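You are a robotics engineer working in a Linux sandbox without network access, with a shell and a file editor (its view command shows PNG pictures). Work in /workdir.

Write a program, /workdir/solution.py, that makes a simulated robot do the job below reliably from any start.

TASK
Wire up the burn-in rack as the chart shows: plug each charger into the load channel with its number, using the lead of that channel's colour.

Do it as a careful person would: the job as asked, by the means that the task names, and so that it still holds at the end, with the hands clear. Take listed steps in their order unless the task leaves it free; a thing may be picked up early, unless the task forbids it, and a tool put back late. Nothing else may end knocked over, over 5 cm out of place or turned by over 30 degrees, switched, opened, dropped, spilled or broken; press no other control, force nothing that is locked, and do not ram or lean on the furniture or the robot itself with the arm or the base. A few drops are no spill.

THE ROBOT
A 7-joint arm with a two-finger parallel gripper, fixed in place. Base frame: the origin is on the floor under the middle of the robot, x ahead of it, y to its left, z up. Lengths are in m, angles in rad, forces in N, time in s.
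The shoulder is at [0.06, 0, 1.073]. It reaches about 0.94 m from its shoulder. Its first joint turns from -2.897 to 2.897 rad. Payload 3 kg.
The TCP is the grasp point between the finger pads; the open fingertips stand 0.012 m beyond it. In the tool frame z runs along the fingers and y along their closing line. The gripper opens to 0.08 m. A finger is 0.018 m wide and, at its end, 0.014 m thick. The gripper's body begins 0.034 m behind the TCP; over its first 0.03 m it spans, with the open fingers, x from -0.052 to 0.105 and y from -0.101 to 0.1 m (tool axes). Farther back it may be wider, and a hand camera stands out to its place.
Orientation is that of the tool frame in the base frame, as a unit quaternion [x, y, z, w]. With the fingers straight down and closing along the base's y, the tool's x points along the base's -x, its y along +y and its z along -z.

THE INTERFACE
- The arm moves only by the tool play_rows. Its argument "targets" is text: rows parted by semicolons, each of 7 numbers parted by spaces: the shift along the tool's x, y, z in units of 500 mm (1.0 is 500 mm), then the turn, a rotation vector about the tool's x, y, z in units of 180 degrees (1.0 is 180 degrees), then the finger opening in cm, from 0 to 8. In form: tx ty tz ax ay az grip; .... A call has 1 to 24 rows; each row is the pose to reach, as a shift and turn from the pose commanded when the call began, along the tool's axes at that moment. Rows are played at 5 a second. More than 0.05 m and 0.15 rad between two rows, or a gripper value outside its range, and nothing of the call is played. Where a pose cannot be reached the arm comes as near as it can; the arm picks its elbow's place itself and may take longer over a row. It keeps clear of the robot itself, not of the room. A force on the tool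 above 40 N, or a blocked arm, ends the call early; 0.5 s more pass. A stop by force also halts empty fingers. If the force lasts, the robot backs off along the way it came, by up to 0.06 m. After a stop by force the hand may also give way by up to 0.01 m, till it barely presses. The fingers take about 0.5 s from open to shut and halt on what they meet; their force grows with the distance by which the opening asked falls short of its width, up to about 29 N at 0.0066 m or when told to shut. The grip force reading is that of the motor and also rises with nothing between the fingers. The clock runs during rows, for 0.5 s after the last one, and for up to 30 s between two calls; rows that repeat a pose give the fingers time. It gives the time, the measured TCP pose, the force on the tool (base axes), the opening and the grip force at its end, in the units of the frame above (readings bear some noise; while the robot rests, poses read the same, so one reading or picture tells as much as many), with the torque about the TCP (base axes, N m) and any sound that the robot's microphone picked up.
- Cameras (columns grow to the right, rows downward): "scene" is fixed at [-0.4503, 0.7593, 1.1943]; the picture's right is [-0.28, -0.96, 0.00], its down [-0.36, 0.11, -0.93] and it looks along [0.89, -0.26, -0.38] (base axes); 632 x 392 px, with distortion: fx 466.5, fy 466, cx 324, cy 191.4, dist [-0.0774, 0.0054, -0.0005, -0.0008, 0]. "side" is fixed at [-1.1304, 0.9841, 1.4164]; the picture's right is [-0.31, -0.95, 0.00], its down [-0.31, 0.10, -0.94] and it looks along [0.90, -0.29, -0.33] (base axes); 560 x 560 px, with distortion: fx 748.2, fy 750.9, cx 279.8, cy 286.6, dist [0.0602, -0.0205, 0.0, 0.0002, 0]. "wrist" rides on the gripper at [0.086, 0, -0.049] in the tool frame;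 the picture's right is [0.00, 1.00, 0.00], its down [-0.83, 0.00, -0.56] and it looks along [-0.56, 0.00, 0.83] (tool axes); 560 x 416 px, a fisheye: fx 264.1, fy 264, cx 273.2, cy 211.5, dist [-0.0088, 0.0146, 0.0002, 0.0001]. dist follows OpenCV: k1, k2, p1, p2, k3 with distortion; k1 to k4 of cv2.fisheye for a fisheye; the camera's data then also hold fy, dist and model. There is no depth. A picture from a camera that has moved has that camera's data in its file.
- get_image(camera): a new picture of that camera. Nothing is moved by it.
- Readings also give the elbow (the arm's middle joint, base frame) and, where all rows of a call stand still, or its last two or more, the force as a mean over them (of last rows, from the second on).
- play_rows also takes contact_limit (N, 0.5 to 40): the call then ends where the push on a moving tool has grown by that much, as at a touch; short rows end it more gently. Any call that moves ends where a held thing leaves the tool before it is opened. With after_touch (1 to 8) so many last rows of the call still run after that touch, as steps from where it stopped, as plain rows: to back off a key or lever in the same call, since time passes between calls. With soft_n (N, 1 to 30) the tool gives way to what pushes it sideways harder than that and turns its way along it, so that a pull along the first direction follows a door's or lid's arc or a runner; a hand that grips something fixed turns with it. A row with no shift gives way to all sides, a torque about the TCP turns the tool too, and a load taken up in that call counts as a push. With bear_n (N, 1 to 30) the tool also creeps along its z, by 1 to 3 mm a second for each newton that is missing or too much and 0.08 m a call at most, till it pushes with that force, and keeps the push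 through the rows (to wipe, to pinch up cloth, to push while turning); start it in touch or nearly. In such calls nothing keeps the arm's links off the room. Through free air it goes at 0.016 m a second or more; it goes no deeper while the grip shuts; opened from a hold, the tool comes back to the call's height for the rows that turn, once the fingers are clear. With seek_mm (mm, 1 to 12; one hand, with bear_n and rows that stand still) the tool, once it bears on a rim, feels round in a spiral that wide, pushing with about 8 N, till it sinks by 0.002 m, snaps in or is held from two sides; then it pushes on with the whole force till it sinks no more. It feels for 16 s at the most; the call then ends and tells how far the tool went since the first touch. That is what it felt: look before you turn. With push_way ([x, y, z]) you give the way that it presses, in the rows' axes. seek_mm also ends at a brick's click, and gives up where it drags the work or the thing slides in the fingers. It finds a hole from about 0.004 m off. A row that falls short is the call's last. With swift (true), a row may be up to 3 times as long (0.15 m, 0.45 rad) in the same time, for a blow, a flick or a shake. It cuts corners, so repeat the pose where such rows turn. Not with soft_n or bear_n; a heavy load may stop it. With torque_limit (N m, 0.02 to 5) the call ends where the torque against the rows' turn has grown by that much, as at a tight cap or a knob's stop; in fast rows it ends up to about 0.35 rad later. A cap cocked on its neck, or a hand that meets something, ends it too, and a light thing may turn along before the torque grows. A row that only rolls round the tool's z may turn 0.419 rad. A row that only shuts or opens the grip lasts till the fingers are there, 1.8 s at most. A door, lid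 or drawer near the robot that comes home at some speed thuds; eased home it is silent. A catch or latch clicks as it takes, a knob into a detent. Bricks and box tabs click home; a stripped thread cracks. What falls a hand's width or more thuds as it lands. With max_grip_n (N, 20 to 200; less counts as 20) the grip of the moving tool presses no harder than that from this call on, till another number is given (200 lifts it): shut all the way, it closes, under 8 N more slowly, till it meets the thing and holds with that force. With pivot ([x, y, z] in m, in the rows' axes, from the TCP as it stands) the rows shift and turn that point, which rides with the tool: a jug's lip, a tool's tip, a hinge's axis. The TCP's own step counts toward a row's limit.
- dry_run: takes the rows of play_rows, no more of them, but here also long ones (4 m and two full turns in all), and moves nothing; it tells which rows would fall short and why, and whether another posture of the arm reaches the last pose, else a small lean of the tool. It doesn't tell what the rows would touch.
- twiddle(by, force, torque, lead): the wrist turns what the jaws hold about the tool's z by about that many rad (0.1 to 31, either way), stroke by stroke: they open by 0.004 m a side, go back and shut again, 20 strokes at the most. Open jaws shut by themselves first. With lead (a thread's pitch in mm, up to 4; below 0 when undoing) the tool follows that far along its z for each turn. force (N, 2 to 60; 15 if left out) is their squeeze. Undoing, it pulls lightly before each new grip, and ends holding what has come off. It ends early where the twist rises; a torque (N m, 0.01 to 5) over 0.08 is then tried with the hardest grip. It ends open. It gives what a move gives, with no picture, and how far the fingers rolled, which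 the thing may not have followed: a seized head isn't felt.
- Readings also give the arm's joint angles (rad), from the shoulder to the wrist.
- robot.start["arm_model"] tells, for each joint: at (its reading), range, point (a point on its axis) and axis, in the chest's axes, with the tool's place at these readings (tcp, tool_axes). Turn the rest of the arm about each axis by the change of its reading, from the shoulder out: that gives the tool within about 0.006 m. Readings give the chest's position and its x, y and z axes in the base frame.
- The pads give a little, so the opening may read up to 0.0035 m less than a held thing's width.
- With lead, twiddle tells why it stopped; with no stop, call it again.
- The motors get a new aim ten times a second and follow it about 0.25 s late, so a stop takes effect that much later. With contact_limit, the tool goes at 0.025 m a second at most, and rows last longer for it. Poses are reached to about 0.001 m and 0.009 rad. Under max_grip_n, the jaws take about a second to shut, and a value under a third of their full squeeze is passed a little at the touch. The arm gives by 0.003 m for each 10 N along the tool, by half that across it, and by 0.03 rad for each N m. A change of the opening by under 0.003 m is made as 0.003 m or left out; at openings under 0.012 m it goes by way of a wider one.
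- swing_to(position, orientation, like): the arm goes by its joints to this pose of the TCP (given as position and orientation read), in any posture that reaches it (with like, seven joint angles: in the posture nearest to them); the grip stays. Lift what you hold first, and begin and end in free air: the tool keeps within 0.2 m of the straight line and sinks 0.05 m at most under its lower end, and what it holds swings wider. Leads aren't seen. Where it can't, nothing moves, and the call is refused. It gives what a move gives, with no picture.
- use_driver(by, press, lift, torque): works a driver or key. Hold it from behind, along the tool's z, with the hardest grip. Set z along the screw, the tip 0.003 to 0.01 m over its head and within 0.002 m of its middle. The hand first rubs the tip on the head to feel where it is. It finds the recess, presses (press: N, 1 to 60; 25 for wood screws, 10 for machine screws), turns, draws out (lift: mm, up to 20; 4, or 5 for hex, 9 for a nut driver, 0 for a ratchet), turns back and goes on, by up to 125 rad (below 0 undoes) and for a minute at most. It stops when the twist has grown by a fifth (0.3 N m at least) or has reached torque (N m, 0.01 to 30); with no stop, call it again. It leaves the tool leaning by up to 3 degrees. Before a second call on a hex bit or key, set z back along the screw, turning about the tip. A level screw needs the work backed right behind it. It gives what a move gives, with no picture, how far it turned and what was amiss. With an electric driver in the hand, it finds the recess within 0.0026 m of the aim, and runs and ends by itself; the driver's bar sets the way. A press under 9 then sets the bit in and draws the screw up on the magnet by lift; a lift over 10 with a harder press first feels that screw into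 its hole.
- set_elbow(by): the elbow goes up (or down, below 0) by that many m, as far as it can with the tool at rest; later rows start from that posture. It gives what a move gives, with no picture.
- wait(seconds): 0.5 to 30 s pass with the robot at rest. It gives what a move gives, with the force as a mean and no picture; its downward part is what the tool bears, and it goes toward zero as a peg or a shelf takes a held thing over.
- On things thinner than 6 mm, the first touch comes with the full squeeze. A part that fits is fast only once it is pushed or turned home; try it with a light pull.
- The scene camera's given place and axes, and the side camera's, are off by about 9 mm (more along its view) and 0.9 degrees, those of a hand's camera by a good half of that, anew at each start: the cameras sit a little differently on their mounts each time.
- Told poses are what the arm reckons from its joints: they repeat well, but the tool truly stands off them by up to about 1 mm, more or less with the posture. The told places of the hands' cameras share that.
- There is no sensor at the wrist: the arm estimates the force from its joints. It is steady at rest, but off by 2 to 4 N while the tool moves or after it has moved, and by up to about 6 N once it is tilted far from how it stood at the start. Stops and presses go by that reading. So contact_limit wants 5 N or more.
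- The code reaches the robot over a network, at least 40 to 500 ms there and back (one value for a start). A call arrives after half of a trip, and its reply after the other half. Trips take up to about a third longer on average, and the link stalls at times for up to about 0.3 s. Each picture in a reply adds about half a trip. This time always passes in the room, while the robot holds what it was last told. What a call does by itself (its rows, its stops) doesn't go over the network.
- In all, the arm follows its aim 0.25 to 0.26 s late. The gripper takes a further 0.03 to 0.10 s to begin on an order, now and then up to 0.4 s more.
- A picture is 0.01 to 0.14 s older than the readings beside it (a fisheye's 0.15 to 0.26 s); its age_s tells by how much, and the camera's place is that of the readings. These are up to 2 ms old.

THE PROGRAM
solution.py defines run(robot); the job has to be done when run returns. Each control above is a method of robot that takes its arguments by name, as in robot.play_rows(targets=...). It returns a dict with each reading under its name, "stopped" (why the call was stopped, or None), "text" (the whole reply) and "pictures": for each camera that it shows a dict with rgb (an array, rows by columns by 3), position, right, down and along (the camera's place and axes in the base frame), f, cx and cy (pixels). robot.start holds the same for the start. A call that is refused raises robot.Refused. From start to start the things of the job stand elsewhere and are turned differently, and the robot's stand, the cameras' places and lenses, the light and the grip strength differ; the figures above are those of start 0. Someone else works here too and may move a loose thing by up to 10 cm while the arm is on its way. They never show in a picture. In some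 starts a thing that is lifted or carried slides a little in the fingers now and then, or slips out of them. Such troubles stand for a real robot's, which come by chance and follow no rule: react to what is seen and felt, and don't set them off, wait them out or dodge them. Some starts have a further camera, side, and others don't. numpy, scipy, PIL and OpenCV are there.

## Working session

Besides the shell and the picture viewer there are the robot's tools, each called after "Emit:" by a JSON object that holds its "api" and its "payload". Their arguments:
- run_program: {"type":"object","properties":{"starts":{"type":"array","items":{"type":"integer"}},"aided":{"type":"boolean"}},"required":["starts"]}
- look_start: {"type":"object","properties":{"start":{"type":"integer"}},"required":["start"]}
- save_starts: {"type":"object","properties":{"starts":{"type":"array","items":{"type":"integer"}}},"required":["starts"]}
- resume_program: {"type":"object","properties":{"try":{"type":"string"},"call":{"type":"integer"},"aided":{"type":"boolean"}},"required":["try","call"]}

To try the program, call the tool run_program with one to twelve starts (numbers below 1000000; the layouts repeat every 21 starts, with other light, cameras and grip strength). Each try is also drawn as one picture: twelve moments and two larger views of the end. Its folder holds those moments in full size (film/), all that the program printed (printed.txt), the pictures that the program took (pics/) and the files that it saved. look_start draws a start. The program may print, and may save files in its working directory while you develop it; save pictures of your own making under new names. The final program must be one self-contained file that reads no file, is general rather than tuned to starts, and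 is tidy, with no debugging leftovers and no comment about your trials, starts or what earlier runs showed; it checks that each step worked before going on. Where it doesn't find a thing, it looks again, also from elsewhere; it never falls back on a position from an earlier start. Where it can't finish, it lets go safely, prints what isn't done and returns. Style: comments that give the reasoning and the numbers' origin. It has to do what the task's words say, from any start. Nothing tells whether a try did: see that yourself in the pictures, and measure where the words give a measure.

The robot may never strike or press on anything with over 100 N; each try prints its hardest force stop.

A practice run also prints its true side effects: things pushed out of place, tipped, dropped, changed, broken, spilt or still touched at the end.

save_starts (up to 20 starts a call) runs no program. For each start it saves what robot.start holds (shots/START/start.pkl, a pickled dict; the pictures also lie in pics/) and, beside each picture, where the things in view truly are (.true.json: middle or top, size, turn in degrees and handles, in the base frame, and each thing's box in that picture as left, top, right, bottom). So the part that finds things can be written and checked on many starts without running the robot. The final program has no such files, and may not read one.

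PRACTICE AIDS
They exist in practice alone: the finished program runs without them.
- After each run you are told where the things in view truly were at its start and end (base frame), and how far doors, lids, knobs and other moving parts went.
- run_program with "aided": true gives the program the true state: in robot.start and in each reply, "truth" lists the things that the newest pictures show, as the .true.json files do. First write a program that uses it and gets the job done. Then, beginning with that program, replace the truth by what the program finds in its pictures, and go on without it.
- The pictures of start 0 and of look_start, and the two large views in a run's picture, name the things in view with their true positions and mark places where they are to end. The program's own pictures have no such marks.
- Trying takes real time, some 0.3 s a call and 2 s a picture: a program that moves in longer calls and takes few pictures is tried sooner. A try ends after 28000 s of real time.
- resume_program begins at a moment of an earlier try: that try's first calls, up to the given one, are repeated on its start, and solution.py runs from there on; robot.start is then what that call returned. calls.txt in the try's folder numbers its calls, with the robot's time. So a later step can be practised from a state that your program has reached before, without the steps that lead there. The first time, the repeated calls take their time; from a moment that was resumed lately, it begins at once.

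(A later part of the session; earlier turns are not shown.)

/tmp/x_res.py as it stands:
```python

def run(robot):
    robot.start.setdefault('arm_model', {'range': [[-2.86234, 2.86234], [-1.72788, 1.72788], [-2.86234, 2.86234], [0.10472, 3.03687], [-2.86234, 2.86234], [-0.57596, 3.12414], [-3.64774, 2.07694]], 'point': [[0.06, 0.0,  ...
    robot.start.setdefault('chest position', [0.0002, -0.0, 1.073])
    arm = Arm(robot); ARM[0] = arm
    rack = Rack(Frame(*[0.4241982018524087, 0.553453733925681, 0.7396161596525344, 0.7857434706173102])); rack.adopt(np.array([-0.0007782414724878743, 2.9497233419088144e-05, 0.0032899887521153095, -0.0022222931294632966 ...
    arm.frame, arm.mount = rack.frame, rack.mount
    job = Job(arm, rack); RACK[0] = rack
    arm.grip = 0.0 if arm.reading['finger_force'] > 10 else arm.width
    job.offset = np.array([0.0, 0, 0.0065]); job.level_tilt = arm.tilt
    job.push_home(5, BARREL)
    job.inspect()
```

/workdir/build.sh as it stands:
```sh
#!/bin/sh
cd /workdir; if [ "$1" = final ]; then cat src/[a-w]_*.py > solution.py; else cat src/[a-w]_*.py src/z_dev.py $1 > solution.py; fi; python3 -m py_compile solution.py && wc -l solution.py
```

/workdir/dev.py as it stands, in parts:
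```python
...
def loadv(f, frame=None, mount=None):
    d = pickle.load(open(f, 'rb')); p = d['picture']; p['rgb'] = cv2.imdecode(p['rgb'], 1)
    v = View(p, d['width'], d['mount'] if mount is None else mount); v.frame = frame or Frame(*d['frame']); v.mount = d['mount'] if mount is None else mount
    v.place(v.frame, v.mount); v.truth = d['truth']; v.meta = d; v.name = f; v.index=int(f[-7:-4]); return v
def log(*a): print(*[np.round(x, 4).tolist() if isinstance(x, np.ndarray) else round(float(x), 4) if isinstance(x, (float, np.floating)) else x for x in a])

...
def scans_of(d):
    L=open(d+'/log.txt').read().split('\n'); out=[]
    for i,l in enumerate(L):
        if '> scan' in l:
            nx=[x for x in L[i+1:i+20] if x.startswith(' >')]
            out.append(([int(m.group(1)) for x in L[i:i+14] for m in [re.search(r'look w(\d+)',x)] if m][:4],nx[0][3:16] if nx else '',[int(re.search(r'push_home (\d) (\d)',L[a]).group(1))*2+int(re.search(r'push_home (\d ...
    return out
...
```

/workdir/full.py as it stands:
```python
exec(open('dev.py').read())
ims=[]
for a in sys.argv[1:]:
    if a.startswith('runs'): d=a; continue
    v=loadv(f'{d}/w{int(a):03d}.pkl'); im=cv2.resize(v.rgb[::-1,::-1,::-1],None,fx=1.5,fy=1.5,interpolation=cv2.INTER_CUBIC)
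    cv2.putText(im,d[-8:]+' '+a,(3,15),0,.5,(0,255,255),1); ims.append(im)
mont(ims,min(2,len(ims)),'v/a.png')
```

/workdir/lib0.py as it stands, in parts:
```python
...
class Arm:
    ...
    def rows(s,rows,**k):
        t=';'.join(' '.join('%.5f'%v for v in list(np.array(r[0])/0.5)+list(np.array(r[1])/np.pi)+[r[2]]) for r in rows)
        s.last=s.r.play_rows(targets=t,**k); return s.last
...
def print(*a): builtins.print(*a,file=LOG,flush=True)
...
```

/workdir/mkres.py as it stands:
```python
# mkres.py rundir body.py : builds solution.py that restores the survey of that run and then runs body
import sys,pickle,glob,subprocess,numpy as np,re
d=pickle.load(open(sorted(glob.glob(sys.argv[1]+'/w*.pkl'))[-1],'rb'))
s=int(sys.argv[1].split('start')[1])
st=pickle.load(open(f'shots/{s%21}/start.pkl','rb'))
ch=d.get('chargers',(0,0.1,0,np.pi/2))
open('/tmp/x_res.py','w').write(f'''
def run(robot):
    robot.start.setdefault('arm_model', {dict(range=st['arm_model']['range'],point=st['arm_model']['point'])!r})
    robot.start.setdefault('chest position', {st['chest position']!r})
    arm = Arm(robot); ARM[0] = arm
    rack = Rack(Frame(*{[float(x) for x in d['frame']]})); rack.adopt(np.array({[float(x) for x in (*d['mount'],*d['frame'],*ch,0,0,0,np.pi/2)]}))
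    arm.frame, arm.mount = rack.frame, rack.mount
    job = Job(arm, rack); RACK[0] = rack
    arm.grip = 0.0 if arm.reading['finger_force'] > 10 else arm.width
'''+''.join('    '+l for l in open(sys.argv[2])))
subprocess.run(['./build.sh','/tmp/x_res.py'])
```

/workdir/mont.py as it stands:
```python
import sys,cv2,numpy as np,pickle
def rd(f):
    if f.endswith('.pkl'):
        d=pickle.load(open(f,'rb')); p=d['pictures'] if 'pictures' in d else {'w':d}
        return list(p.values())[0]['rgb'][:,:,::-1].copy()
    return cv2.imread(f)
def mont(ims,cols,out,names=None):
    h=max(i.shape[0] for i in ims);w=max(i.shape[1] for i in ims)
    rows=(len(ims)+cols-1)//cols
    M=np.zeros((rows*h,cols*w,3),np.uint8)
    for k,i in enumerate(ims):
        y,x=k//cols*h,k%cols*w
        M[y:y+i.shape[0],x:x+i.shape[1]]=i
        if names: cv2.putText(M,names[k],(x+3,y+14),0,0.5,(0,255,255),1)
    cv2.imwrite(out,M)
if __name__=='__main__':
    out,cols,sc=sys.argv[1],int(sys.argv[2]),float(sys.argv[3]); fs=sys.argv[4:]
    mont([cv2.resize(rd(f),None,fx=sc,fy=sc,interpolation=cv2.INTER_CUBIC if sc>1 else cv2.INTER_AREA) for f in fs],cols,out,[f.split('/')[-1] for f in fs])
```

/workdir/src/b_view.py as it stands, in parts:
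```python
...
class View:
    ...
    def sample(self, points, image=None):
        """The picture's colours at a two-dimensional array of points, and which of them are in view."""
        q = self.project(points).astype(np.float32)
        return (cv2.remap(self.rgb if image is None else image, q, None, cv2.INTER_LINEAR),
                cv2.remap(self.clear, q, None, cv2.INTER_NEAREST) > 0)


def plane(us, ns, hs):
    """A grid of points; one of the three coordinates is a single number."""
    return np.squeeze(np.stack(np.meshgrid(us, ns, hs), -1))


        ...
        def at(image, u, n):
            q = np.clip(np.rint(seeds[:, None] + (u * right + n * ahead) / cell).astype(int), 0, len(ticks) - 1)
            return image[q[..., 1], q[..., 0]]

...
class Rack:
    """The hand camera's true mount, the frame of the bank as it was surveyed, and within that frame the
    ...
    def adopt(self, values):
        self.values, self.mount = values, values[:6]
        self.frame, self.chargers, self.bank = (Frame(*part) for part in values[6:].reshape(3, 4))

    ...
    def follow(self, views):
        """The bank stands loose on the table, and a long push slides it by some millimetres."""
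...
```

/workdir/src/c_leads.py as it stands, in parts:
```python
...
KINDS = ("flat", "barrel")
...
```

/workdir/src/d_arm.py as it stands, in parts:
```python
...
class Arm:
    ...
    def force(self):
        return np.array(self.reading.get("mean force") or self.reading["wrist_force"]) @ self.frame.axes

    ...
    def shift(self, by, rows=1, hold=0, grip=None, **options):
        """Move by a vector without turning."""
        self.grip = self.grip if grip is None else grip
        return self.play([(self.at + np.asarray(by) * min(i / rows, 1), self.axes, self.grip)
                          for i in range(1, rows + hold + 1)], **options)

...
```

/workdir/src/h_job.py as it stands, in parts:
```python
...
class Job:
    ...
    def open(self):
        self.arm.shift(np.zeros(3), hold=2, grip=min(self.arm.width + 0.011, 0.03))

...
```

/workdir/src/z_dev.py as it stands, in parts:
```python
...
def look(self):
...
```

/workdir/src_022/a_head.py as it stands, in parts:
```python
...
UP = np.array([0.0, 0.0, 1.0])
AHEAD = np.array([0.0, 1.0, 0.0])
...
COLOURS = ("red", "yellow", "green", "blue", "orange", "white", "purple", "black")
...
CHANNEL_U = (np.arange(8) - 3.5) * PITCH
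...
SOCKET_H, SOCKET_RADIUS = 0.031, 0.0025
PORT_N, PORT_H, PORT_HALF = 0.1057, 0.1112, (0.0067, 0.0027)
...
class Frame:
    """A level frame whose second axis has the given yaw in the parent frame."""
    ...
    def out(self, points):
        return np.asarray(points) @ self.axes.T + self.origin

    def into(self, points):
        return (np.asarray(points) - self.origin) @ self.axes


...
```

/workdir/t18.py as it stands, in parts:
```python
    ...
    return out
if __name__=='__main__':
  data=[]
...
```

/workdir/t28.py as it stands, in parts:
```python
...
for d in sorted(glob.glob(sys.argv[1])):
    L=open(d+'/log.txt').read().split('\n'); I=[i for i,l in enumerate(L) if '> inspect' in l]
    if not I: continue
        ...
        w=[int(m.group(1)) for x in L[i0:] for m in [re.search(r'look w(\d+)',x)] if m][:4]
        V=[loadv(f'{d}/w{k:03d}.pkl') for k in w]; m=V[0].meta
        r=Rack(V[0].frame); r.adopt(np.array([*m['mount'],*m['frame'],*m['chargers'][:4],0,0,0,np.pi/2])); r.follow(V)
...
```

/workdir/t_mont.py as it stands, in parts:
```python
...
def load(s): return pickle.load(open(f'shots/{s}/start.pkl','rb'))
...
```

View /workdir/v/a.png

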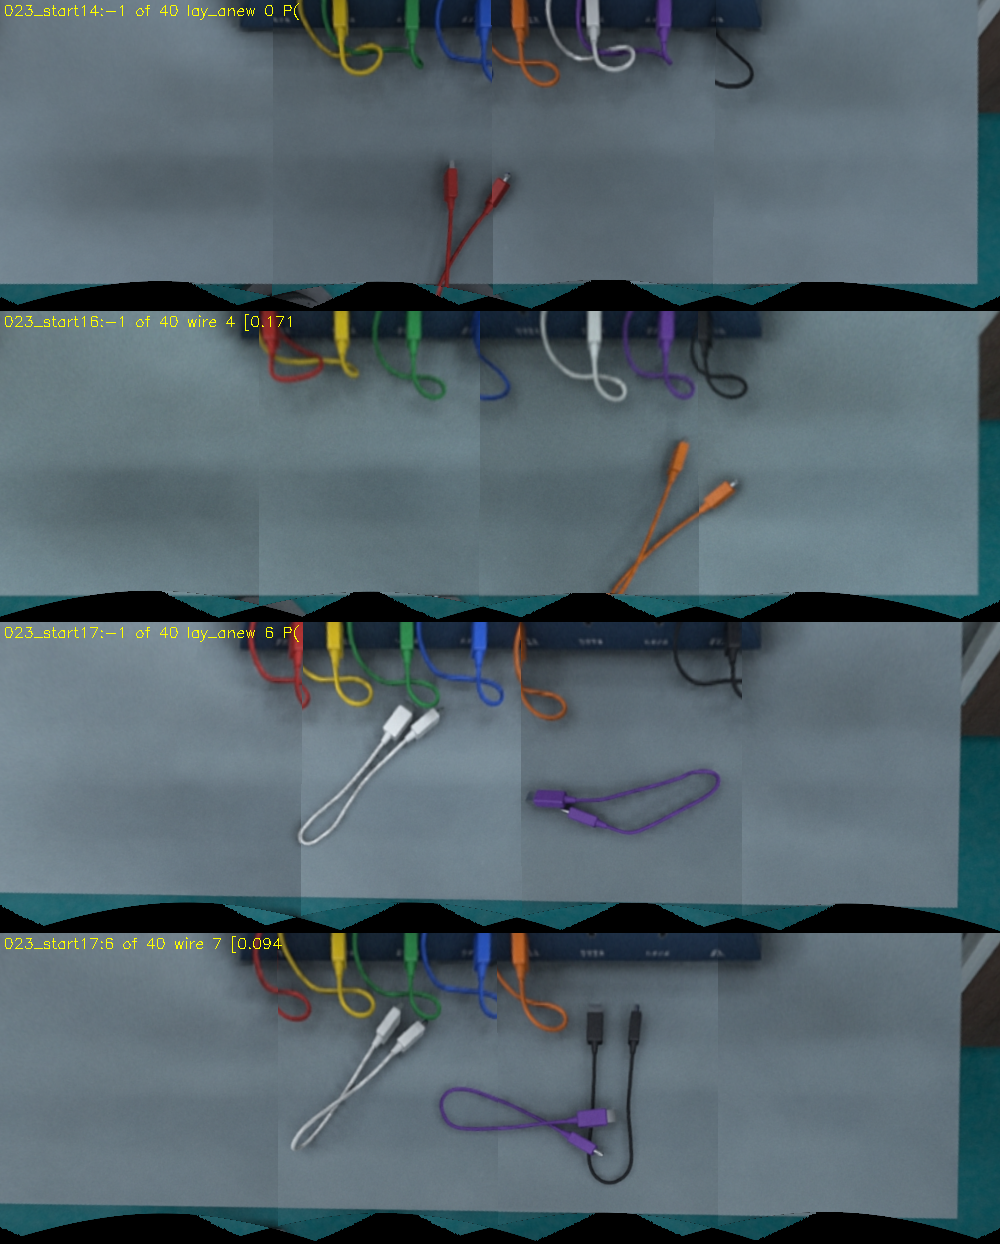

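```bash
cd /workdir && cat > t30.py <<'E'
exec(open('dev.py').read())
# history of a seated plug's distance from its face, by the truth
for a in sys.argv[1:]:
    d,c,k=a.split(':'); d='runs/'+d; c=int(c); k=int(k); out=[]
    for f in sorted(glob.glob(d+'/w*.pkl'))[9:]:
        m=pickle.load(open(f,'rb')); T={t['name']:t for t in m['truth'] or []}
        t=T.get('%s %s plug'%(COLOURS[c],KINDS[k])); fr=Frame(*m['frame'])
        if f.endswith('w009.pkl') and a==sys.argv[1]: print(list(T), t)
        b=[x for n,x in T.items() if 'bank' in n]
        if t:
            p=fr.into(t['centre'])
            if p[2]>0.02 and p[1]>-0.04:
                bb=fr.into(b[0]['centre']) if b else None
                if k==0: p=Frame(*m['chargers']).into(p)
                out.append('%s:%.1f%s'%(f[-7:-4],-p[1]*1000,'(b%.1f)'%(bb[1]*1000) if b else ''))
    print(a,*out)
E
python3 t30.py 023_start12:3:1 023_start13:4:1 023_start10:2:1 023_start14:2:0 023_start12:0:1; python3 t28.py 'runs/023_*'
```

```text
['red lead', 'red flat plug', 'red barrel plug', 'yellow lead', 'yellow flat plug', 'yellow barrel plug', 'green lead', 'green flat plug', 'green barrel plug', 'blue lead', 'blue flat plug', 'blue barrel plug', 'orange lead', 'orange flat plug', 'orange barrel plug', 'white lead'] {'name': 'blue barrel plug', 'centre': [0.166, 0.641, 0.745], 'size': [0.011, 0.011, 0.048], 'yaw': -20.0, 'tilt': 90, 'foot_top_z': [0.74, 0.751]}
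023_start12:3:1 080:28.3 081:18.4 082:18.4 083:18.4 084:18.4 085:18.4 086:18.4 087:18.4 088:18.4 089:18.4 090:18.4 091:18.4 092:18.4 093:18.4 094:18.4 095:18.4 096:18.4 097:18.4 098:18.4 099:18.4 100:18.4 101:18.4 102:18.4 103:18.4 104:18.4 105:18.4 106:18.4 107:18.4 108:18.4 109:18.4 110:18.4
023_start13:4:1 044:28.3 045:17.0 046:17.0 047:17.0 048:17.0 049:17.0 050:17.0 051:17.0 052:17.0 053:17.0 054:17.0 055:17.0 056:17.0 057:17.0 058:17.0 059:17.0 060:17.0 061:17.0 062:17.0 063:17.0 064:17.0 065:17.0 066:17.0 067:17.7 068:17.7 069:17.7 070:17.7 071:17.7 072:17.7 073:17.7 074:17.7 075:17.7 076:17.7 077:17.7 078:17.7 079:17.7 080:17.7 081:17.7 082:17.7 083:17.7 084:17.7 085:17.7 086:17.7 087:17.7 088:17.7 089:17.7 090:17.7 091:17.7 092:17.7 093:17.7 094:17.7 095:17.7 096:17.7 097:17.7 098:17.7 099:17.7 100:17.7 101:17.7 102:17.7 103:17.7 104:17.7 105:17.7 106:17.7 107:17.7 108:17.7 109:17.7 110:17.0 111:17.0 112:17.0 113:17.0 114:17.0 115:17.0 116:17.0 117:17.0 118:17.0 119:17.0 120:17.0 121:17.0 122:17.0 123:17.0 124:17.0 125:17.0 126:17.0 127:17.0 128:17.0 129:17.0 130:17.0 131:17.0 132:17.0 133:17.0 134:17.0 135:17.0
023_start10:2:1 087:27.7 088:15.6 089:15.6 090:15.6 091:15.6 092:15.6 093:15.6 094:15.6 095:15.6 096:15.6 097:15.6 098:15.6 099:15.6 100:15.6 101:15.6 102:15.6 103:15.6 104:15.6 105:15.6 106:15.6 107:15.6 108:15.6 109:15.6 110:15.6 111:15.6 112:15.6 113:15.6 114:15.6 115:15.6 116:15.6 117:15.6 118:15.6 119:15.6 120:15.6 121:15.6 122:15.6 123:15.6 124:15.6 125:15.6 126:15.6 127:15.6 128:15.6 129:15.6 130:15.6 131:15.6 132:15.6 133:15.6 134:15.6 135:15.6 136:15.6 137:15.6 138:15.6 139:15.6 140:15.6 141:15.6 142:15.6 143:15.6 144:15.6 145:15.6 146:15.6 147:15.6 148:15.6 149:15.6 150:15.6 151:15.6 152:15.6 153:15.6 154:15.6 155:15.6 156:15.6 157:15.6 158:15.6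 159:15.6 160:15.6 161:15.6 162:15.6 163:15.6 164:15.6 165:15.6 166:15.6 167:15.6 168:15.6 169:15.6 170:15.6 171:15.6 172:15.6 173:15.6 174:15.6 175:15.6 176:15.6 177:15.6 178:15.6 179:15.6
023_start14:2:0 048:28.5 049:15.8 050:15.8 051:15.8 052:15.8 053:15.8 054:15.8 055:15.8 056:15.8 057:15.8 058:15.8 059:15.8 060:15.8 061:15.8 062:15.8 063:15.8 064:15.8 065:15.8 066:15.8 067:15.8 068:15.8 069:15.8 070:15.8 071:15.8 072:15.8 073:15.8 074:15.8 075:15.8 076:15.8 077:15.8 078:15.8 079:15.8 080:15.8 081:15.8 082:15.8 083:15.8 084:15.8 085:15.8 086:15.8 087:15.8 088:15.8 089:15.8 090:15.8 091:15.8 092:15.8 093:15.8 094:15.8 095:15.8 096:15.8 097:15.8 098:15.8 099:15.8 100:15.8 101:15.8 102:15.8 103:15.8 104:15.8 105:15.8 106:15.8 107:15.8 108:15.8 109:15.8 110:15.8 111:15.8 112:15.8 113:15.8 114:15.8 115:15.8 116:15.8 117:15.8 118:15.8 119:15.8 120:15.8 121:15.8 122:15.8 123:15.8 124:15.8 125:15.8 126:15.8 127:15.8 128:15.8 129:15.8 130:15.8 131:15.8 132:15.8 133:15.8 134:15.8 135:15.8 136:15.8 137:15.8 138:15.8 139:15.8 140:15.8 141:15.8 142:15.8 143:15.8 144:15.8 145:15.8 146:15.8 147:15.8 148:15.8 149:15.8 150:15.8 151:15.8 152:15.8 153:15.8 154:15.8 155:15.8 156:15.8 157:15.8 158:15.8 159:15.8 160:15.8 161:15.8 162:15.8 163:15.8 164:15.8 165:15.8 166:15.8 167:15.8 168:15.8 169:15.8 170:15.8 171:15.8 172:15.8 173:15.8 174:15.8 175:15.8 176:15.8 177:15.8 178:15.8 179:15.8 180:15.8 181:15.8 182:15.8 183:15.8 184:15.8 185:15.8 186:15.8 187:15.8 188:15.8 189:15.8 190:15.8 191:15.8 192:15.8 193:15.8 194:15.8 195:15.8 196:15.8 197:15.8 198:15.8 199:15.8 200:15.8 201:15.8 202:15.8 203:15.8 204:15.8 205:15.8 206:15.8 207:15.8 208:15.8 209:15.8 210:15.8 211:15.8 212:15.8 213:15.8 214:15.8 215:15.8 216:15.8 217:15.8 218:15.8 219:15.8 220:15.8 221:15.8 222:15.8 223:15.8 224:15.8 225:15.8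 226:15.8 227:15.8 228:15.8 229:15.8 230:15.8 231:15.8 232:15.8 233:15.8 234:15.8 235:15.8 236:15.8 237:15.8 238:15.8 239:15.8 240:15.8 241:15.8 242:15.8 243:15.8 244:15.8 245:15.8 246:15.8 247:15.8 248:15.8 249:15.8 250:15.8 251:15.8 252:15.8 253:15.8 254:15.8 255:15.8 256:15.8 257:15.8 258:15.8 259:15.8 260:15.8 261:15.8 262:15.8 263:15.8 264:15.8 265:15.8 266:15.8 267:15.8 268:15.8 269:15.8 270:15.8 271:15.8 272:15.8 273:15.8 274:15.8 275:15.8 276:15.8 277:15.8 278:15.8 279:15.8 280:15.8 281:15.8 282:15.8 283:15.8 284:15.8 285:15.8 286:15.8 287:15.8 288:15.8 289:15.8 290:15.8 291:15.8 292:15.8 293:15.8 294:15.8 295:15.8 296:15.8 297:15.8 298:15.8 299:15.8 300:15.8 301:15.8 302:15.8 303:15.8 304:15.8 305:15.8 306:15.8 307:15.8 308:15.8 309:15.8 310:15.8 311:15.8 312:15.8 313:15.8 314:15.8 315:15.8 316:15.8 317:15.8 318:15.8 319:15.8 320:15.8 321:15.8 322:15.8 323:15.8 324:15.8 325:15.8 326:15.8 327:15.8 328:15.8 329:15.8 330:15.8 331:15.8 332:15.8 333:15.8 334:15.8 335:15.8 336:15.8 337:15.8 338:15.8 339:15.8 340:15.8 341:15.8 342:15.8 343:15.8 344:15.8 345:15.8 346:15.8 347:15.8 348:15.8 349:15.8 350:15.8 351:15.8 352:15.8 353:15.8 354:15.8 355:15.8 356:15.8 357:15.8 358:15.8 359:15.8 360:15.8 361:15.8 362:15.8 363:15.8 364:15.8 365:15.8 366:15.8 367:15.8 368:15.8 369:15.8 370:15.8 371:15.8 372:15.8 373:15.8 374:15.8 375:15.8 376:15.8 377:15.8 378:15.8 379:15.8 380:15.8 381:15.8 382:15.8 383:15.8 384:15.8 385:15.8 386:15.8 387:15.8 388:15.8 389:15.8 390:15.8 391:15.8 392:15.8 393:15.8 394:15.8 395:15.8 396:15.8 397:15.8 398:15.8 399:15.8 400:15.8 401:15.8 402:15.8 403:15.8 404:15.8 405:15.8 406:15.8 407:15.8 408:15.8 409:15.8 410:15.8 411:15.8 412:15.8 413:15.8 414:15.8 415:15.8 416:15.8
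023_start12:0:1 036:27.1 037:15.1 038:15.1 039:15.1 040:15.1 041:15.1 042:15.1 043:15.1 044:15.1 045:15.1 046:15.1 047:15.1 048:15.1 049:15.1 050:15.1 051:15.1 052:15.1 053:15.1 054:15.1 055:15.1 056:15.1 057:15.1 058:15.1 059:15.1 060:15.1 061:15.1 062:15.1 063:15.1 064:15.1 065:15.1 066:15.1 067:15.1 068:15.1 069:15.1 070:15.1 071:15.1 072:15.1 073:15.1 074:15.1 075:15.1 076:15.1 077:15.1 078:15.1 079:15.8 080:15.8 081:15.1 082:15.1 083:15.1 084:15.1 085:15.1 086:15.1 087:15.1 088:15.1 089:15.1 090:15.1 091:15.1 092:15.1 093:15.1 094:15.1 095:15.1 096:15.1 097:15.1 098:15.1 099:15.1 100:15.1 101:15.1 102:15.1 103:15.1 104:15.1 105:15.1 106:15.1 107:15.1 108:15.1 109:15.1 110:15.1
t1 0  0.5(-0.5)  2.5(-0.6) -1.5(-0.7) -1.0(-0.8)  0.5(-1.0) -1.5  0.5 -1.0
t1 1  0.5( 0.5)  4.5(-0.3) -1.5(-0.1) -1.0( 0.1)  6.5( 0.3)  0.5  0.5  0.5
10 0  0.5(-2.3)  0.5(-2.2)  0.5(-2.1)  0.5(-1.9)  0.5(-1.8)  0.5  0.5 -1.0
10 1 -1.5(-1.9) -1.5(-1.9)  0.5( 0.2) -1.0(-2.0) -1.5(-1.3) -1.0 -1.0  0.5
12 0  0.5(-1.3)  0.5(-0.6)  0.5(-1.3)  0.5(-1.3)  0.5(-1.3)  0.5  0.5 -1.0
12 1 -1.0(-0.7)  0.5( 0.9)  0.5( 1.1)  2.5( 2.7)  0.5( 0.7)  0.5  2.5  2.5
13 0  0.5(-1.7)  0.5(-1.7)  0.5(-1.7)  0.5(-1.7)  0.5(-1.7)  0.5  0.5 -1.5
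13 1 -1.5(-0.7) -1.0(-0.7) -1.5(-0.7) -1.0(-1.4)  0.5( 1.4)  0.5 -1.0  0.5
14 0  inf(235.4)  2.5(-1.7)  2.5(-0.2)  0.5(-1.5)  inf(221.1) -1.0  inf -1.5
14 1  inf(145.4) -2.0(-1.2)  0.5(-1.1) -1.0(-1.0)  inf(111.1)  0.5  inf  0.5
15 0  0.5(-1.8) 10.0(-1.6)  0.5(-1.5)  0.5(-2.1)  0.5(-2.0) -1.0  0.5 -1.5
15 1 -2.0(-0.5) -2.0(-1.2) -1.0(-1.3) -1.0(-1.3) -1.5(-0.6)  0.5  0.5  0.5
18 0  0.5(-1.2)  2.5(-1.9)  0.5(-1.9)  0.5(-1.9)  0.5(-2.0)  0.5 -1.5 -2.0
18 1 -1.0(-1.7) -1.5(-2.3) -1.0(-1.5) -1.0(-1.5) -1.5(-2.1)  0.5 -1.0 -0.5
19 0  0.5(-1.3) 10.0(-1.3)  0.5(-1.3)  0.5(-1.3)  0.5(-1.3)  0.5  0.5 -2.0
19 1 -1.0( 0.1) -1.5(-0.1)  0.5(-0.2) -1.0(-0.3) -1.0(-0.4)  0.5 -1.0  0.5
t2 0  0.5(-0.4)  2.5(-1.1)  0.5(-1.1)  0.5(-1.0)  0.5(-1.0)  0.5  0.5 -1.5
t2 1  0.5( 0.5) -1.0(-0.2)  0.5(-0.1)  0.5(-0.1) -1.0(-0.8)  0.5  0.5  0.5
20 0  0.5(-1.1)  0.5(-1.0)  0.5(-0.9)  0.5(-1.5)  0.5(-1.4)  0.5  0.5 -1.0
20 1  7.0(-0.5) -2.0(-0.4) -1.0(-0.3) -1.0(-0.9)  6.5(-0.0) -1.0  0.5  0.5
0 [ 0.49350649 -1.38704908] [1.82602668 0.49159725] 2.0746731592974204
1 [ 4.61391387e-17 -5.16466383e-01] [1.77646958 0.96923701] 1.9387816219363931
```

```bash
cd /workdir && for a in "12 3 1" "13 4 1" "10 2 1" "14 2 0" "12 0 1"; do set -- $a; echo "== $a"; awk "/> push_home $2 $3/{f=1} f{print} /< push_home/{f=0}" runs/023_start$1/log.txt | tail -n +5 | sed -e 's/ Q \[[^]]*\]//' -e 's/^ *//' | cut -c1-260; done
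```

```text
== 12 3 1
look w080 [-0.0318, -0.0324, 0.0395] t 616.8
POISED 80 [-0.0039, -0.0, 0.0094] 0.1141
#328 t623 24 at [-30.9, -19.7, 40.4] miss 6.4 h0.00 t0.10 q7 0.29 F [3.2, -19.0, 5.6] w 0.0103 {'contact_limit': 24} heard: snap
#329 t624 1 at [-30.9, -19.7, 40.4] miss 0.0 h0.00 t0.11 q7 0.29 F [3.1, -19.0, 5.6] w 0.0103 
#330 t625 2 at [-30.9, -19.7, 40.3] miss 4.0 h0.00 t0.11 q7 0.29 F [1.6, -8.1, 1.6] w 0.0103 
#331 t627 3 at [-31.6, -20.4, 40.2] miss 1.0 h-0.00 t0.11 q7 0.29 F [-0.3, -1.5, -0.8] w 0.0213 
#332 t628 3 at [-30.5, -18.4, 100.2] miss 2.3 h-0.00 t0.11 q7 0.32 F [-0.1, -1.8, -0.8] w 0.0213 
< push_home True
== 13 4 1
look w044 [0.031, -0.0329, 0.0376] t 392.4
POISED 44 [-0.0034, 0.0, 0.0072] 0.1433
#175 t398 24 at [31.1, -19.9, 38.4] miss 6.1 h-0.00 t0.13 q7 0.26 F [3.5, -19.4, 6.8] w 0.0101 {'contact_limit': 24} heard: snap
#176 t400 1 at [31.1, -19.9, 38.4] miss 0.0 h-0.00 t0.13 q7 0.26 F [3.5, -19.3, 6.7] w 0.0101 
#177 t401 2 at [31.1, -20.0, 38.3] miss 3.9 h-0.00 t0.14 q7 0.26 F [2.7, -7.1, 3.1] w 0.0101 
#178 t403 3 at [31.1, -20.1, 38.3] miss 0.1 h-0.00 t0.14 q7 0.26 F [0.3, 1.2, -0.6] w 0.021 
#179 t404 3 at [30.5, -18.3, 96.9] miss 2.3 h-0.00 t0.14 q7 0.28 F [-1.6, 1.1, -1.4] w 0.021 
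< push_home True
== 10 2 1
look w087 [-0.093, -0.0311, 0.0384] t 594.9
POISED 87 [-0.003, -0.0, 0.0075] 0.0814
#336 t600 24 at [-93.0, -17.7, 38.1] miss 5.6 h-0.00 t0.06 q7 0.09 F [4.6, -17.3, 1.8] w 0.0103 {'contact_limit': 24}
#337 t601 1 at [-92.9, -17.6, 38.1] miss 0.1 h-0.00 t0.06 q7 0.09 F [4.6, -17.2, 1.8] w 0.0103 
#338 t602 2 at [-92.9, -17.6, 38.0] miss 3.1 h0.00 t0.07 q7 0.09 F [3.0, -9.9, -0.9] w 0.0103 
#339 t603 2 at [-92.9, -17.8, 38.0] miss 2.9 h-0.00 t0.07 q7 0.09 F [3.6, 0.1, -4.2] w 0.0101 
#340 t610 6 at [-92.5, -17.8, 38.8] miss 0.9 h0.02 t0.05 q7 0.09 F [2.7, -8.9, -1.3] w 0.0101 {'seek_mm': 4, 'bear_n': 24} the tool went since the first touch: [0.0004, -0.0001, 0.0008] stopped in row 6: it sank and bears again, or is held from two sides; the 
#341 t612 5 at [-93.1, -15.6, 37.7] miss 2.8 h0.00 t0.10 q7 0.09 F [4.6, -23.2, 5.3] w 0.0101 {'bear_n': 24} heard: snap
#342 t613 1 at [-93.2, -15.0, 37.1] miss 0.8 h0.00 t0.10 q7 0.10 F [4.7, -24.4, 5.4] w 0.0101 
#343 t614 2 at [-93.1, -15.1, 36.9] miss 5.4 h0.00 t0.11 q7 0.09 F [2.5, -6.4, 0.5] w 0.0103 
#344 t616 3 at [-93.1, -15.3, 36.9] miss 0.1 h0.00 t0.11 q7 0.09 F [1.8, -1.1, 0.1] w 0.0214 
#345 t617 3 at [-92.1, -14.1, 97.4] miss 1.6 h0.00 t0.11 q7 0.14 F [0.8, 0.2, -0.4] w 0.0214 
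< push_home True
== 14 2 0
look w048 [-0.0933, 0.061, 0.1215] t 369.7
POISED 48 [-0.0033, 0.0, 0.0097] 0.1159
#192 t375 24 at [-92.8, 73.9, 120.1] miss 6.3 h-0.00 t0.11 q7 0.34 F [1.3, 4.9, -0.6] w 0.0152 {'contact_limit': 24} heard: snap stopped in row 22: the force on the tool changed by as much as was asked; the commanded pose now lies on the row's line, as far alo
#193 t376 1 at [-92.7, 73.6, 119.9] miss 0.4 h0.00 t0.12 q7 0.33 F [0.9, 6.9, -2.8] w 0.0152 
#194 t377 3 at [-92.7, 73.6, 119.9] miss 0.0 h0.00 t0.12 q7 0.33 F [1.9, -0.3, 0.6] w 0.026 
#195 t378 3 at [-93.3, 71.5, 181.4] miss 2.7 h0.00 t0.12 q7 0.36 F [1.6, 0.6, -1.5] w 0.026 
< push_home True
== 12 0 1
look w036 [-0.216, -0.0252, 0.0412] t 230.0
POISED 36 [0.0024, 0.0, 0.0101] 0.0514
#129 t236 24 at [-217.1, -13.1, 42.1] miss 7.1 h-0.00 t0.03 q7 0.63 F [5.3, -20.3, 8.2] w 0.01 {'contact_limit': 24} heard: snap
#130 t237 1 at [-217.1, -13.1, 42.1] miss 0.0 h-0.00 t0.03 q7 0.63 F [5.3, -20.3, 8.2] w 0.01 
#131 t238 2 at [-217.1, -13.1, 42.1] miss 4.3 h-0.00 t0.04 q7 0.64 F [3.4, -11.2, 5.2] w 0.01 
#132 t240 3 at [-217.1, -13.1, 42.1] miss 0.1 h-0.00 t0.04 q7 0.63 F [1.7, 0.1, 0.5] w 0.0211 
#133 t241 3 at [-216.3, -10.5, 100.6] miss 3.2 h-0.00 t0.05 q7 0.64 F [0.1, -1.3, -1.5] w 0.0211 
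< push_home True
```

```bash
cd /workdir && ls runs/023_start12 | grep -v '^w[0-9]' ; sed -n '125,131p' runs/023_start12/calls.txt | cut -c1-250; for s in 12 13 18 19; do echo "== $s"; grep -A1 POISED runs/023_start$s/log.txt | grep -v '^--' | sed -e 's/ Q \[[^]]*\]//' -e 's/^ *//' | grep -v POISED | cut -c1-150 | awk '{print $1,$5,$6,$7,$8,$9,$14,$15,$16,$17,$18,$19,$22,$23,$24}' | head -16; done
```

```text
calls.txt
film
film.png
log.txt
pics
printed.txt
solution.py
125 227.9 s play_rows
126 229.2 s play_rows
127 230.0 s play_rows
128 230.2 s get_image
129 235.8 s play_rows
130 236.7 s play_rows
131 237.8 s play_rows
== 12
#41 [245.3, 79.5, 122.3] miss 6.3 F [0.5, -21.7, 5.3] w 0.0151 heard: snap 
#62 [217.2, -24.8, 37.3] miss 12.6 F [-0.6, -3.9, 2.0] w 0.0103 heard: snap stopped
#108 [-189.3, 82.2, 122.6] miss 4.7 F [5.3, -15.3, 2.8] w 0.0151 heard: snap 
#129 [-217.1, -13.1, 42.1] miss 7.1 F [5.3, -20.3, 8.2] w 0.01 heard: snap 
#156 [-127.4, 82.6, 122.3] miss 4.7 F [3.2, -16.3, 5.1] w 0.0151 heard: snap 
#177 [-155.2, -20.0, 37.6] miss 7.0 F [4.4, -20.6, 6.1] w 0.0103   
#207 [-65.3, 79.5, 122.0] miss 6.2 F [3.4, -19.6, 6.5] w 0.0151 heard: snap 
#228 [-93.5, -19.3, 41.0] miss 7.1 F [2.6, -19.9, 5.4] w 0.0103 heard: snap 
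#255 [120.8, 80.2, 123.0] miss 4.6 F [1.3, -16.2, 0.7] w 0.0151 heard: snap 
#276 [93.1, -21.3, 37.0] miss 10.3 F [2.5, -2.7, -0.7] w 0.0103 stopped in row
#307 [-3.2, 81.4, 121.9] miss 5.3 F [3.9, -19.1, 3.8] w 0.0151 heard: snap 
#328 [-30.9, -19.7, 40.4] miss 6.4 F [3.2, -19.0, 5.6] w 0.0103 heard: snap 
#355 [59.0, 81.2, 121.4] miss 5.1 F [2.2, -17.6, 2.2] w 0.0151 heard: snap 
#376 [31.0, -18.6, 41.6] miss 6.3 F [3.2, -17.6, 7.5] w 0.0103 heard: snap 
#403 [183.1, 77.1, 121.9] miss 7.8 F [0.9, -3.5, -0.9] w 0.0151 heard: snap stopped
#423 [154.9, -21.2, 41.0] miss 8.2 F [1.9, -6.2, 2.5] w 0.0103 heard: snap stopped
== 13
#61 [30.9, 68.5, 119.7] miss 13.0 F [-0.4, -5.4, -2.7] w 0.0147 stopped in row
#156 [30.8, 75.9, 121.9] miss 5.7 F [2.1, -20.0, 5.1] w 0.0149 heard: snap 
#175 [31.1, -19.9, 38.4] miss 6.1 F [3.5, -19.4, 6.8] w 0.0101 heard: snap 
#202 [217.3, 74.9, 121.7] miss 5.7 F [1.1, -19.6, 3.7] w 0.0149 heard: snap 
#223 [216.8, -30.1, 42.2] miss 17.3 F [0.9, -5.9, 2.3] w 0.0101 stopped in row
#252 [92.8, 75.2, 121.0] miss 4.9 F [1.0, -16.5, 3.2] w 0.0149 heard: snap 
#273 [92.8, -28.0, 40.7] miss 16.2 F [-0.1, 0.2, -0.8] w 0.0101 stopped in row
#302 [-93.0, 75.3, 120.5] miss 5.5 F [1.8, -13.7, -1.9] w 0.0149 heard: snap 
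#323 [-92.5, -20.3, 38.4] miss 6.7 F [0.7, 0.3, -0.6] w 0.0101 heard: snap stopped
#349 [-31.0, 76.0, 121.7] miss 5.4 F [3.6, -18.5, 1.3] w 0.0149 heard: snap 
#370 [-30.9, -20.2, 39.9] miss 8.7 F [0.8, -4.0, -1.1] w 0.0101 heard: snap stopped
#398 [-217.1, 73.0, 121.5] miss 5.5 F [5.4, -16.2, -1.2] w 0.0149 heard: snap 
#419 [-216.8, -18.7, 37.4] miss 6.9 F [5.4, -17.1, 2.3] w 0.0101 heard: snap 
#446 [-155.3, 67.2, 126.7] miss 9.2 F [0.1, -2.1, -1.5] w 0.0147 heard: snap stopped
#466 [-154.8, -20.6, 38.3] miss 7.4 F [-1.1, 2.3, -1.7] w 0.0101 heard: snap stopped
#528 [154.7, 72.8, 121.0] miss 5.5 F [1.0, -17.6, 1.3] w 0.0147 heard: snap 
== 18
#41 [-154.5, 76.2, 121.7] miss 5.5 F [-1.7, -20.8, 4.7] w 0.0151 heard: snap 
#62 [-154.6, -18.6, 41.3] miss 6.0 F [-0.0, -19.2, 6.4] w 0.0101 heard: snap stopped
#88 [-216.4, 76.3, 119.2] miss 5.1 F [-1.7, -20.1, 3.0] w 0.0151 heard: snap 
#109 [-216.4, -18.8, 38.9] miss 6.3 F [-1.2, -16.3, 5.2] w 0.0101 heard: snap 
#156 [155.7, 75.5, 121.7] miss 5.3 F [-1.0, -15.5, 4.0] w 0.0151 heard: snap 
#176 [155.6, -18.2, 39.5] miss 5.0 F [-4.1, -12.6, 1.1] w 0.014 heard: snap 
#203 [217.7, 75.7, 121.8] miss 4.8 F [-2.2, -14.8, 1.0] w 0.0151 heard: snap 
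#223 [218.3, -28.9, 45.8] miss 17.0 F [-1.5, -4.3, 1.1] w 0.0101 stopped in row
#267 [217.4, -19.3, 40.5] miss 7.3 F [-4.4, -19.1, 0.7] w 0.014 heard: snap 
#314 [31.4, 74.8, 120.9] miss 5.7 F [-1.7, -21.1, 2.5] w 0.0151 heard: snap 
#335 [31.3, -27.0, 41.8] miss 14.1 F [0.1, -3.3, 2.5] w 0.0101 stopped in row
#364 [93.5, 75.3, 120.4] miss 4.9 F [-2.4, -15.0, 2.5] w 0.0151 heard: snap 
#384 [93.5, -17.8, 37.5] miss 5.7 F [-1.5, -11.4, -0.7] w 0.0101 heard: snap 
#411 [-92.5, 75.6, 121.6] miss 5.0 F [-0.9, -20.1, 4.4] w 0.0151 heard: snap 
#432 [-92.8, -20.7, 36.8] miss 9.1 F [-0.3, -3.0, -1.8] w 0.0101 stopped in row
#461 [-30.5, 75.4, 121.6] miss 4.6 F [0.6, -17.4, 3.2] w 0.0151 heard: snap 
== 19
#41 [217.1, 75.1, 122.3] miss 5.6 F [0.0, -2.7, 1.9] w 0.0152 heard: snap stopped
#61 [217.1, -29.7, 40.5] miss 18.8 F [0.3, -4.7, 7.3] w 0.0105 stopped in row
#90 [92.9, 76.6, 120.1] miss 4.6 F [4.6, -12.4, 3.7] w 0.0152 heard: snap 
#111 [93.0, -17.9, 37.2] miss 6.3 F [3.4, -16.4, 3.7] w 0.0103 heard: snap 
#138 [-93.1, 76.0, 121.2] miss 5.6 F [1.2, -14.5, 4.7] w 0.0152 heard: snap 
#159 [-92.8, -19.7, 38.8] miss 7.3 F [0.8, -18.1, 6.3] w 0.0103 heard: snap 
#186 [30.8, 75.5, 121.1] miss 4.8 F [3.4, -15.4, 4.7] w 0.0152 heard: snap 
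#207 [31.2, -24.3, 38.1] miss 9.4 F [-0.3, 0.7, -0.5] w 0.0103 stopped in row
#238 [155.0, 72.6, 122.3] miss 5.4 F [0.9, -17.2, 3.3] w 0.0152 heard: snap 
#259 [155.1, -19.3, 39.3] miss 6.8 F [-0.9, -20.5, 7.9] w 0.0103 heard: snap 
#286 [-31.0, 75.6, 121.9] miss 5.4 F [2.9, -12.2, 4.5] w 0.0152 heard: snap 
#307 [-31.2, -19.8, 39.9] miss 7.7 F [0.6, 0.5, 0.9] w 0.0103 heard: snap stopped
#333 [-217.0, 76.0, 121.7] miss 5.1 F [3.0, -13.1, 2.7] w 0.0152 heard: snap 
#354 [-216.9, -19.8, 40.3] miss 7.4 F [3.7, -18.1, 4.4] w 0.0103 heard: snap 
#381 [-155.0, 77.8, 122.4] miss 5.8 F [5.1, -17.1, 6.5] w 0.015 heard: snap 
#402 [-154.9, -20.4, 40.5] miss 7.1 F [-0.1, -17.8, 5.6] w 0.0103 heard: snap 
```

```bash
cd /workdir && cat > /tmp/b.py <<'E'
def rep(tag):
    arm.look(); t=[t for t in TRUTH[0] if t['name']=='red barrel plug']
    builtins.print(tag, 'n %.1f'%(arm.at[1]*1000), 'true %.1f'%(arm.frame.into(t[0]['centre'])[1]*1000) if t else '', 'F %.1f'%arm.force[1], 'grip', arm.reading['finger_force'], arm.sounds); arm.sounds.clear()
arm.shift(AHEAD*0.004,rows=4,hold=1); rep('in')
for i in range(17):
    arm.shift(AHEAD*0.001,hold=1); rep('in')
for i in range(22):
    arm.shift(-AHEAD*0.001,hold=1); rep('out')
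E
python3 mkres.py runs/023_start12 /tmp/b.py
```

```text
1510 solution.py
```

Emit:
{"api": "resume_program", "payload": {"try": "023_start12", "call": 128, "aided": true}}

```text
start 12: the program ran to its end; ended at 286 s after 80 calls; force stops 0; side effects: bi red lead b is still touched; picture: runs/024_start12/film.png
truly, at the start (base frame, m): red lead middle [0.176, 0.523, 0.742]; red flat plug middle [0.203, 0.612, 0.745], turned -29.0 degrees; red barrel plug middle [0.238, 0.593, 0.745], turned -29.0 degrees; yellow lead middle [0.018, 0.636, 0.742]; yellow flat plug middle [0.043, 0.726, 0.745], turned -28.0 degrees; yellow barrel plug middle [0.078, 0.708, 0.745], turned -28.0 degrees; green lead middle [0.283, 0.422, 0.742]; green flat plug middle [0.333, 0.502, 0.745], turned -45.0 degrees; green barrel plug middle [0.362, 0.474, 0.745], turned -45.0 degrees; blue lead middle [0.115, 0.563, 0.742]; blue flat plug middle [0.129, 0.655, 0.745], turned -20.0 degrees; blue barrel plug middle [0.166, 0.641, 0.745], turned -20.0 degrees; orange lead middle [0.356, 0.254, 0.742]; orange flat plug middle [0.432, 0.31, 0.745], turned -66.0 degrees; orange barrel plug middle [0.448, 0.273, 0.745], turned -66.0 degrees; white lead middle [0.236, 0.464, 0.742]
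truly, at the end (base frame, m): red lead middle [0.177, 0.691, 0.783]; red flat plug middle [0.256, 0.761, 0.852], turned -45.0 degrees; red barrel plug middle [0.157, 0.7, 0.771], turned 10.0 degrees; yellow lead middle [0.018, 0.636, 0.742]; yellow flat plug middle [0.043, 0.726, 0.745], turned -28.0 degrees; yellow barrel plug middle [0.078, 0.708, 0.745], turned -28.0 degrees; green lead middle [0.283, 0.422, 0.742]; green flat plug middle [0.333, 0.502, 0.745], turned -45.0 degrees; green barrel plug middle [0.362, 0.474, 0.745], turned -45.0 degrees; blue lead middle [0.106, 0.55, 0.742]; blue flat plug middle [0.094, 0.631, 0.745], turned -24.0 degrees; blue barrel plug middle [0.165, 0.641, 0.745], turned -25.0 degrees; orange lead middle [0.356, 0.254, 0.742]; orange flat plug middle [0.432, 0.31, 0.745], turned -66.0 degrees; orange barrel plug middle [0.448, 0.273, 0.745], turned -66.0 degrees; white lead middle [0.236, 0.464, 0.742]
in n -21.4 true -23.5 F -2.4 grip 30.5 []
in n -21.1 true -22.8 F -4.4 grip 29.4 []
in n -20.0 true -22.1 F -6.2 grip 30.4 []
in n -19.8 true -21.4 F -7.2 grip 30.4 []
in n -19.0 true -21.4 F -7.8 grip 30.3 []
in n -19.0 true -20.7 F -8.3 grip 30.1 []
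in n -18.2 true -20.7 F -11.0 grip 30.4 []
in n -17.7 true -20.0 F -12.5 grip 30.2 []
in n -17.5 true -20.0 F -13.6 grip 30.1 []
in n -16.8 true -18.6 F -13.7 grip 29.8 []
in n -13.5 true -15.8 F -9.1 grip 29.3 ['snap']
in n -13.2 true -15.8 F -10.0 grip 30.1 []
in n -13.3 true -15.8 F -14.2 grip 30.1 []
in n -13.3 true -15.8 F -14.2 grip 29.5 []
in n -13.2 true -15.8 F -17.7 grip 30.3 []
in n -13.0 true -15.1 F -20.2 grip 29.8 []
in n -13.0 true -15.1 F -22.8 grip 30.0 []
in n -12.9 true -15.1 F -26.0 grip 30.3 []
out n -13.0 true -15.1 F -23.4 grip 30.0 []
out n -13.0 true -15.1 F -20.0 grip 29.6 []
out n -13.0 true -15.1 F -17.3 grip 30.4 []
out n -13.0 true -15.1 F -13.9 grip 29.9 []
out n -13.0 true -15.1 F -14.0 grip 29.9 []
out n -13.1 true -15.1 F -10.6 grip 29.5 []
out n -12.9 true -15.1 F -7.9 grip 30.1 []
out n -12.9 true -15.1 F -4.0 grip 30.2 []
out n -13.1 true -15.1 F -1.3 grip 30.1 []
out n -13.2 true -15.1 F 2.1 grip 30.4 []
out n -13.3 true -15.8 F 4.6 grip 29.8 []
out n -13.3 true -15.8 F 5.2 grip 30.1 []
out n -13.3 true -15.8 F 8.0 grip 30.1 []
out n -14.3 true -16.5 F 8.3 grip 29.6 []
out n -15.1 true -17.2 F 8.9 grip 29.8 []
out n -16.2 true -18.6 F 9.5 grip 30.1 []
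out n -19.2 true -21.4 F 1.8 grip 30.2 []
out n -21.8 true -24.3 F 0.8 grip 30.3 ['pop']
out n -22.6 true -24.3 F -1.6 grip 29.9 []
out n -23.6 true -25.7 F 0.9 grip 29.9 []
out n -24.5 true -26.4 F 1.2 grip 30.0 []
out n -25.8 true -27.8 F 0.0 grip 30.4 []
```

```bash
cd /workdir && cat > fin3.py <<'E'
# fin3.py dirs... : the closing close-ups, rectified
exec(open('dev.py').read())
def closing(d):
    L=open(d+'/log.txt').read().split('\n'); I=[i for i,l in enumerate(L) if '> inspect' in l]
    if not I: return None,None
    w=[int(m.group(1)) for x in L[I[-1]:] for m in [re.search(r'look w(\d+)',x)] if m][:4]
    V=[loadv(f'{d}/w{k:03d}.pkl') for k in w]; m=V[0].meta
    r=Rack(V[0].frame); r.adopt(np.array([*m['mount'],*m['frame'],*m['chargers'][:4],0,0,0,np.pi/2])); r.follow(V)
    return V,r
if __name__=='__main__' and len(sys.argv)>1 and sys.argv[0]=='fin3.py':
  ims=[]
  for d in sys.argv[1:]:
    V,r=closing(d); rows=[]
    if not V: continue
    for kind in (0,1):
        row=[]
        for k in range(8):
            v=V[k//2]
            G=plane(np.arange(-0.016,0.016,0.0004)+CHANNEL_U[k],np.arange(0.008,-0.046,-0.0004),0)
            g=(r.chargers.out(G+UP*(PORT_H+0.0045)),r.bank.out(G+UP*(SOCKET_H+0.0055)))[kind]
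            im,seen=v.sample(g); im=im[:,:,::-1].copy(); im[~seen]//=3
            for n in (-0.001,-0.029): y=int((0.008-n)/0.0004); im[y,:12]=im[y,-12:]=(255,0,255)
            row.append(im)
        rows.append(np.hstack(row))
    im=np.vstack(rows); cv2.putText(im,d[-8:],(2,12),0,.45,(0,255,255),1); ims.append(im)
  mont(ims,2,'v/a.png')
E
python3 fin3.py runs/023_start{1,12,15,19,20,10}
```

```text
(no output)
```

View /workdir/v/a.png

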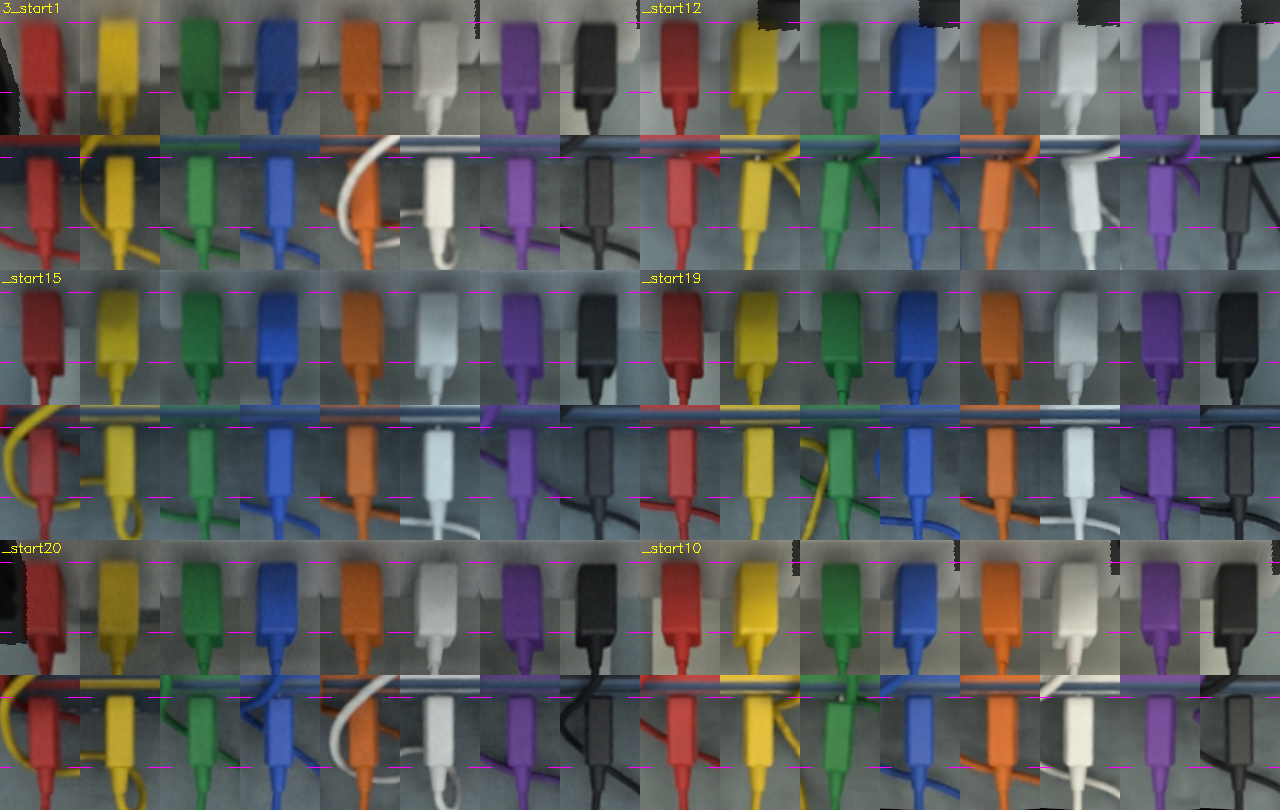

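```bash
cd /workdir && grep -n "look w" runs/023_start12/log.txt | tail -8 | cut -c1-80; for s in 1 2 10 12 13 14 15 16 17 18 19 20; do echo $s $(grep '^ *rack' runs/023_start$s/log.txt | awk -F, '{print $11,$12}'); done; python3 full.py runs/023_start12 79 80 104 108
```

```text
645:   look w103 [-0.1863, 0.0686, 0.1597] t 810.0
647:   look w104 [-0.0622, 0.0695, 0.1601] t 812.2
649:   look w105 [0.0618, 0.0707, 0.1595] t 814.4
651:   look w106 [0.1866, 0.0702, 0.1604] t 816.6
653:   look w107 [0.076, 0.0194, 0.15] t 820.6
655:   look w108 [-0.0482, 0.0204, 0.15] t 822.8
657:   look w109 [-0.1721, 0.0201, 0.1502] t 825.0
659:   look w110 [-0.2839, 0.0046, 0.1502] t 827.0
1 0.0122 0.104
2 0.0 0.0935
10 0.0144 0.1002
12 0.0281 0.0994
13 0.0002 0.0935
14 0.0 0.0936
15 0.0001 0.0935
16 -0.0 0.0936
17 -0.0152 0.0999
18 0.0002 0.0938
19 0.0001 0.0935
20 0.0002 0.0935
```

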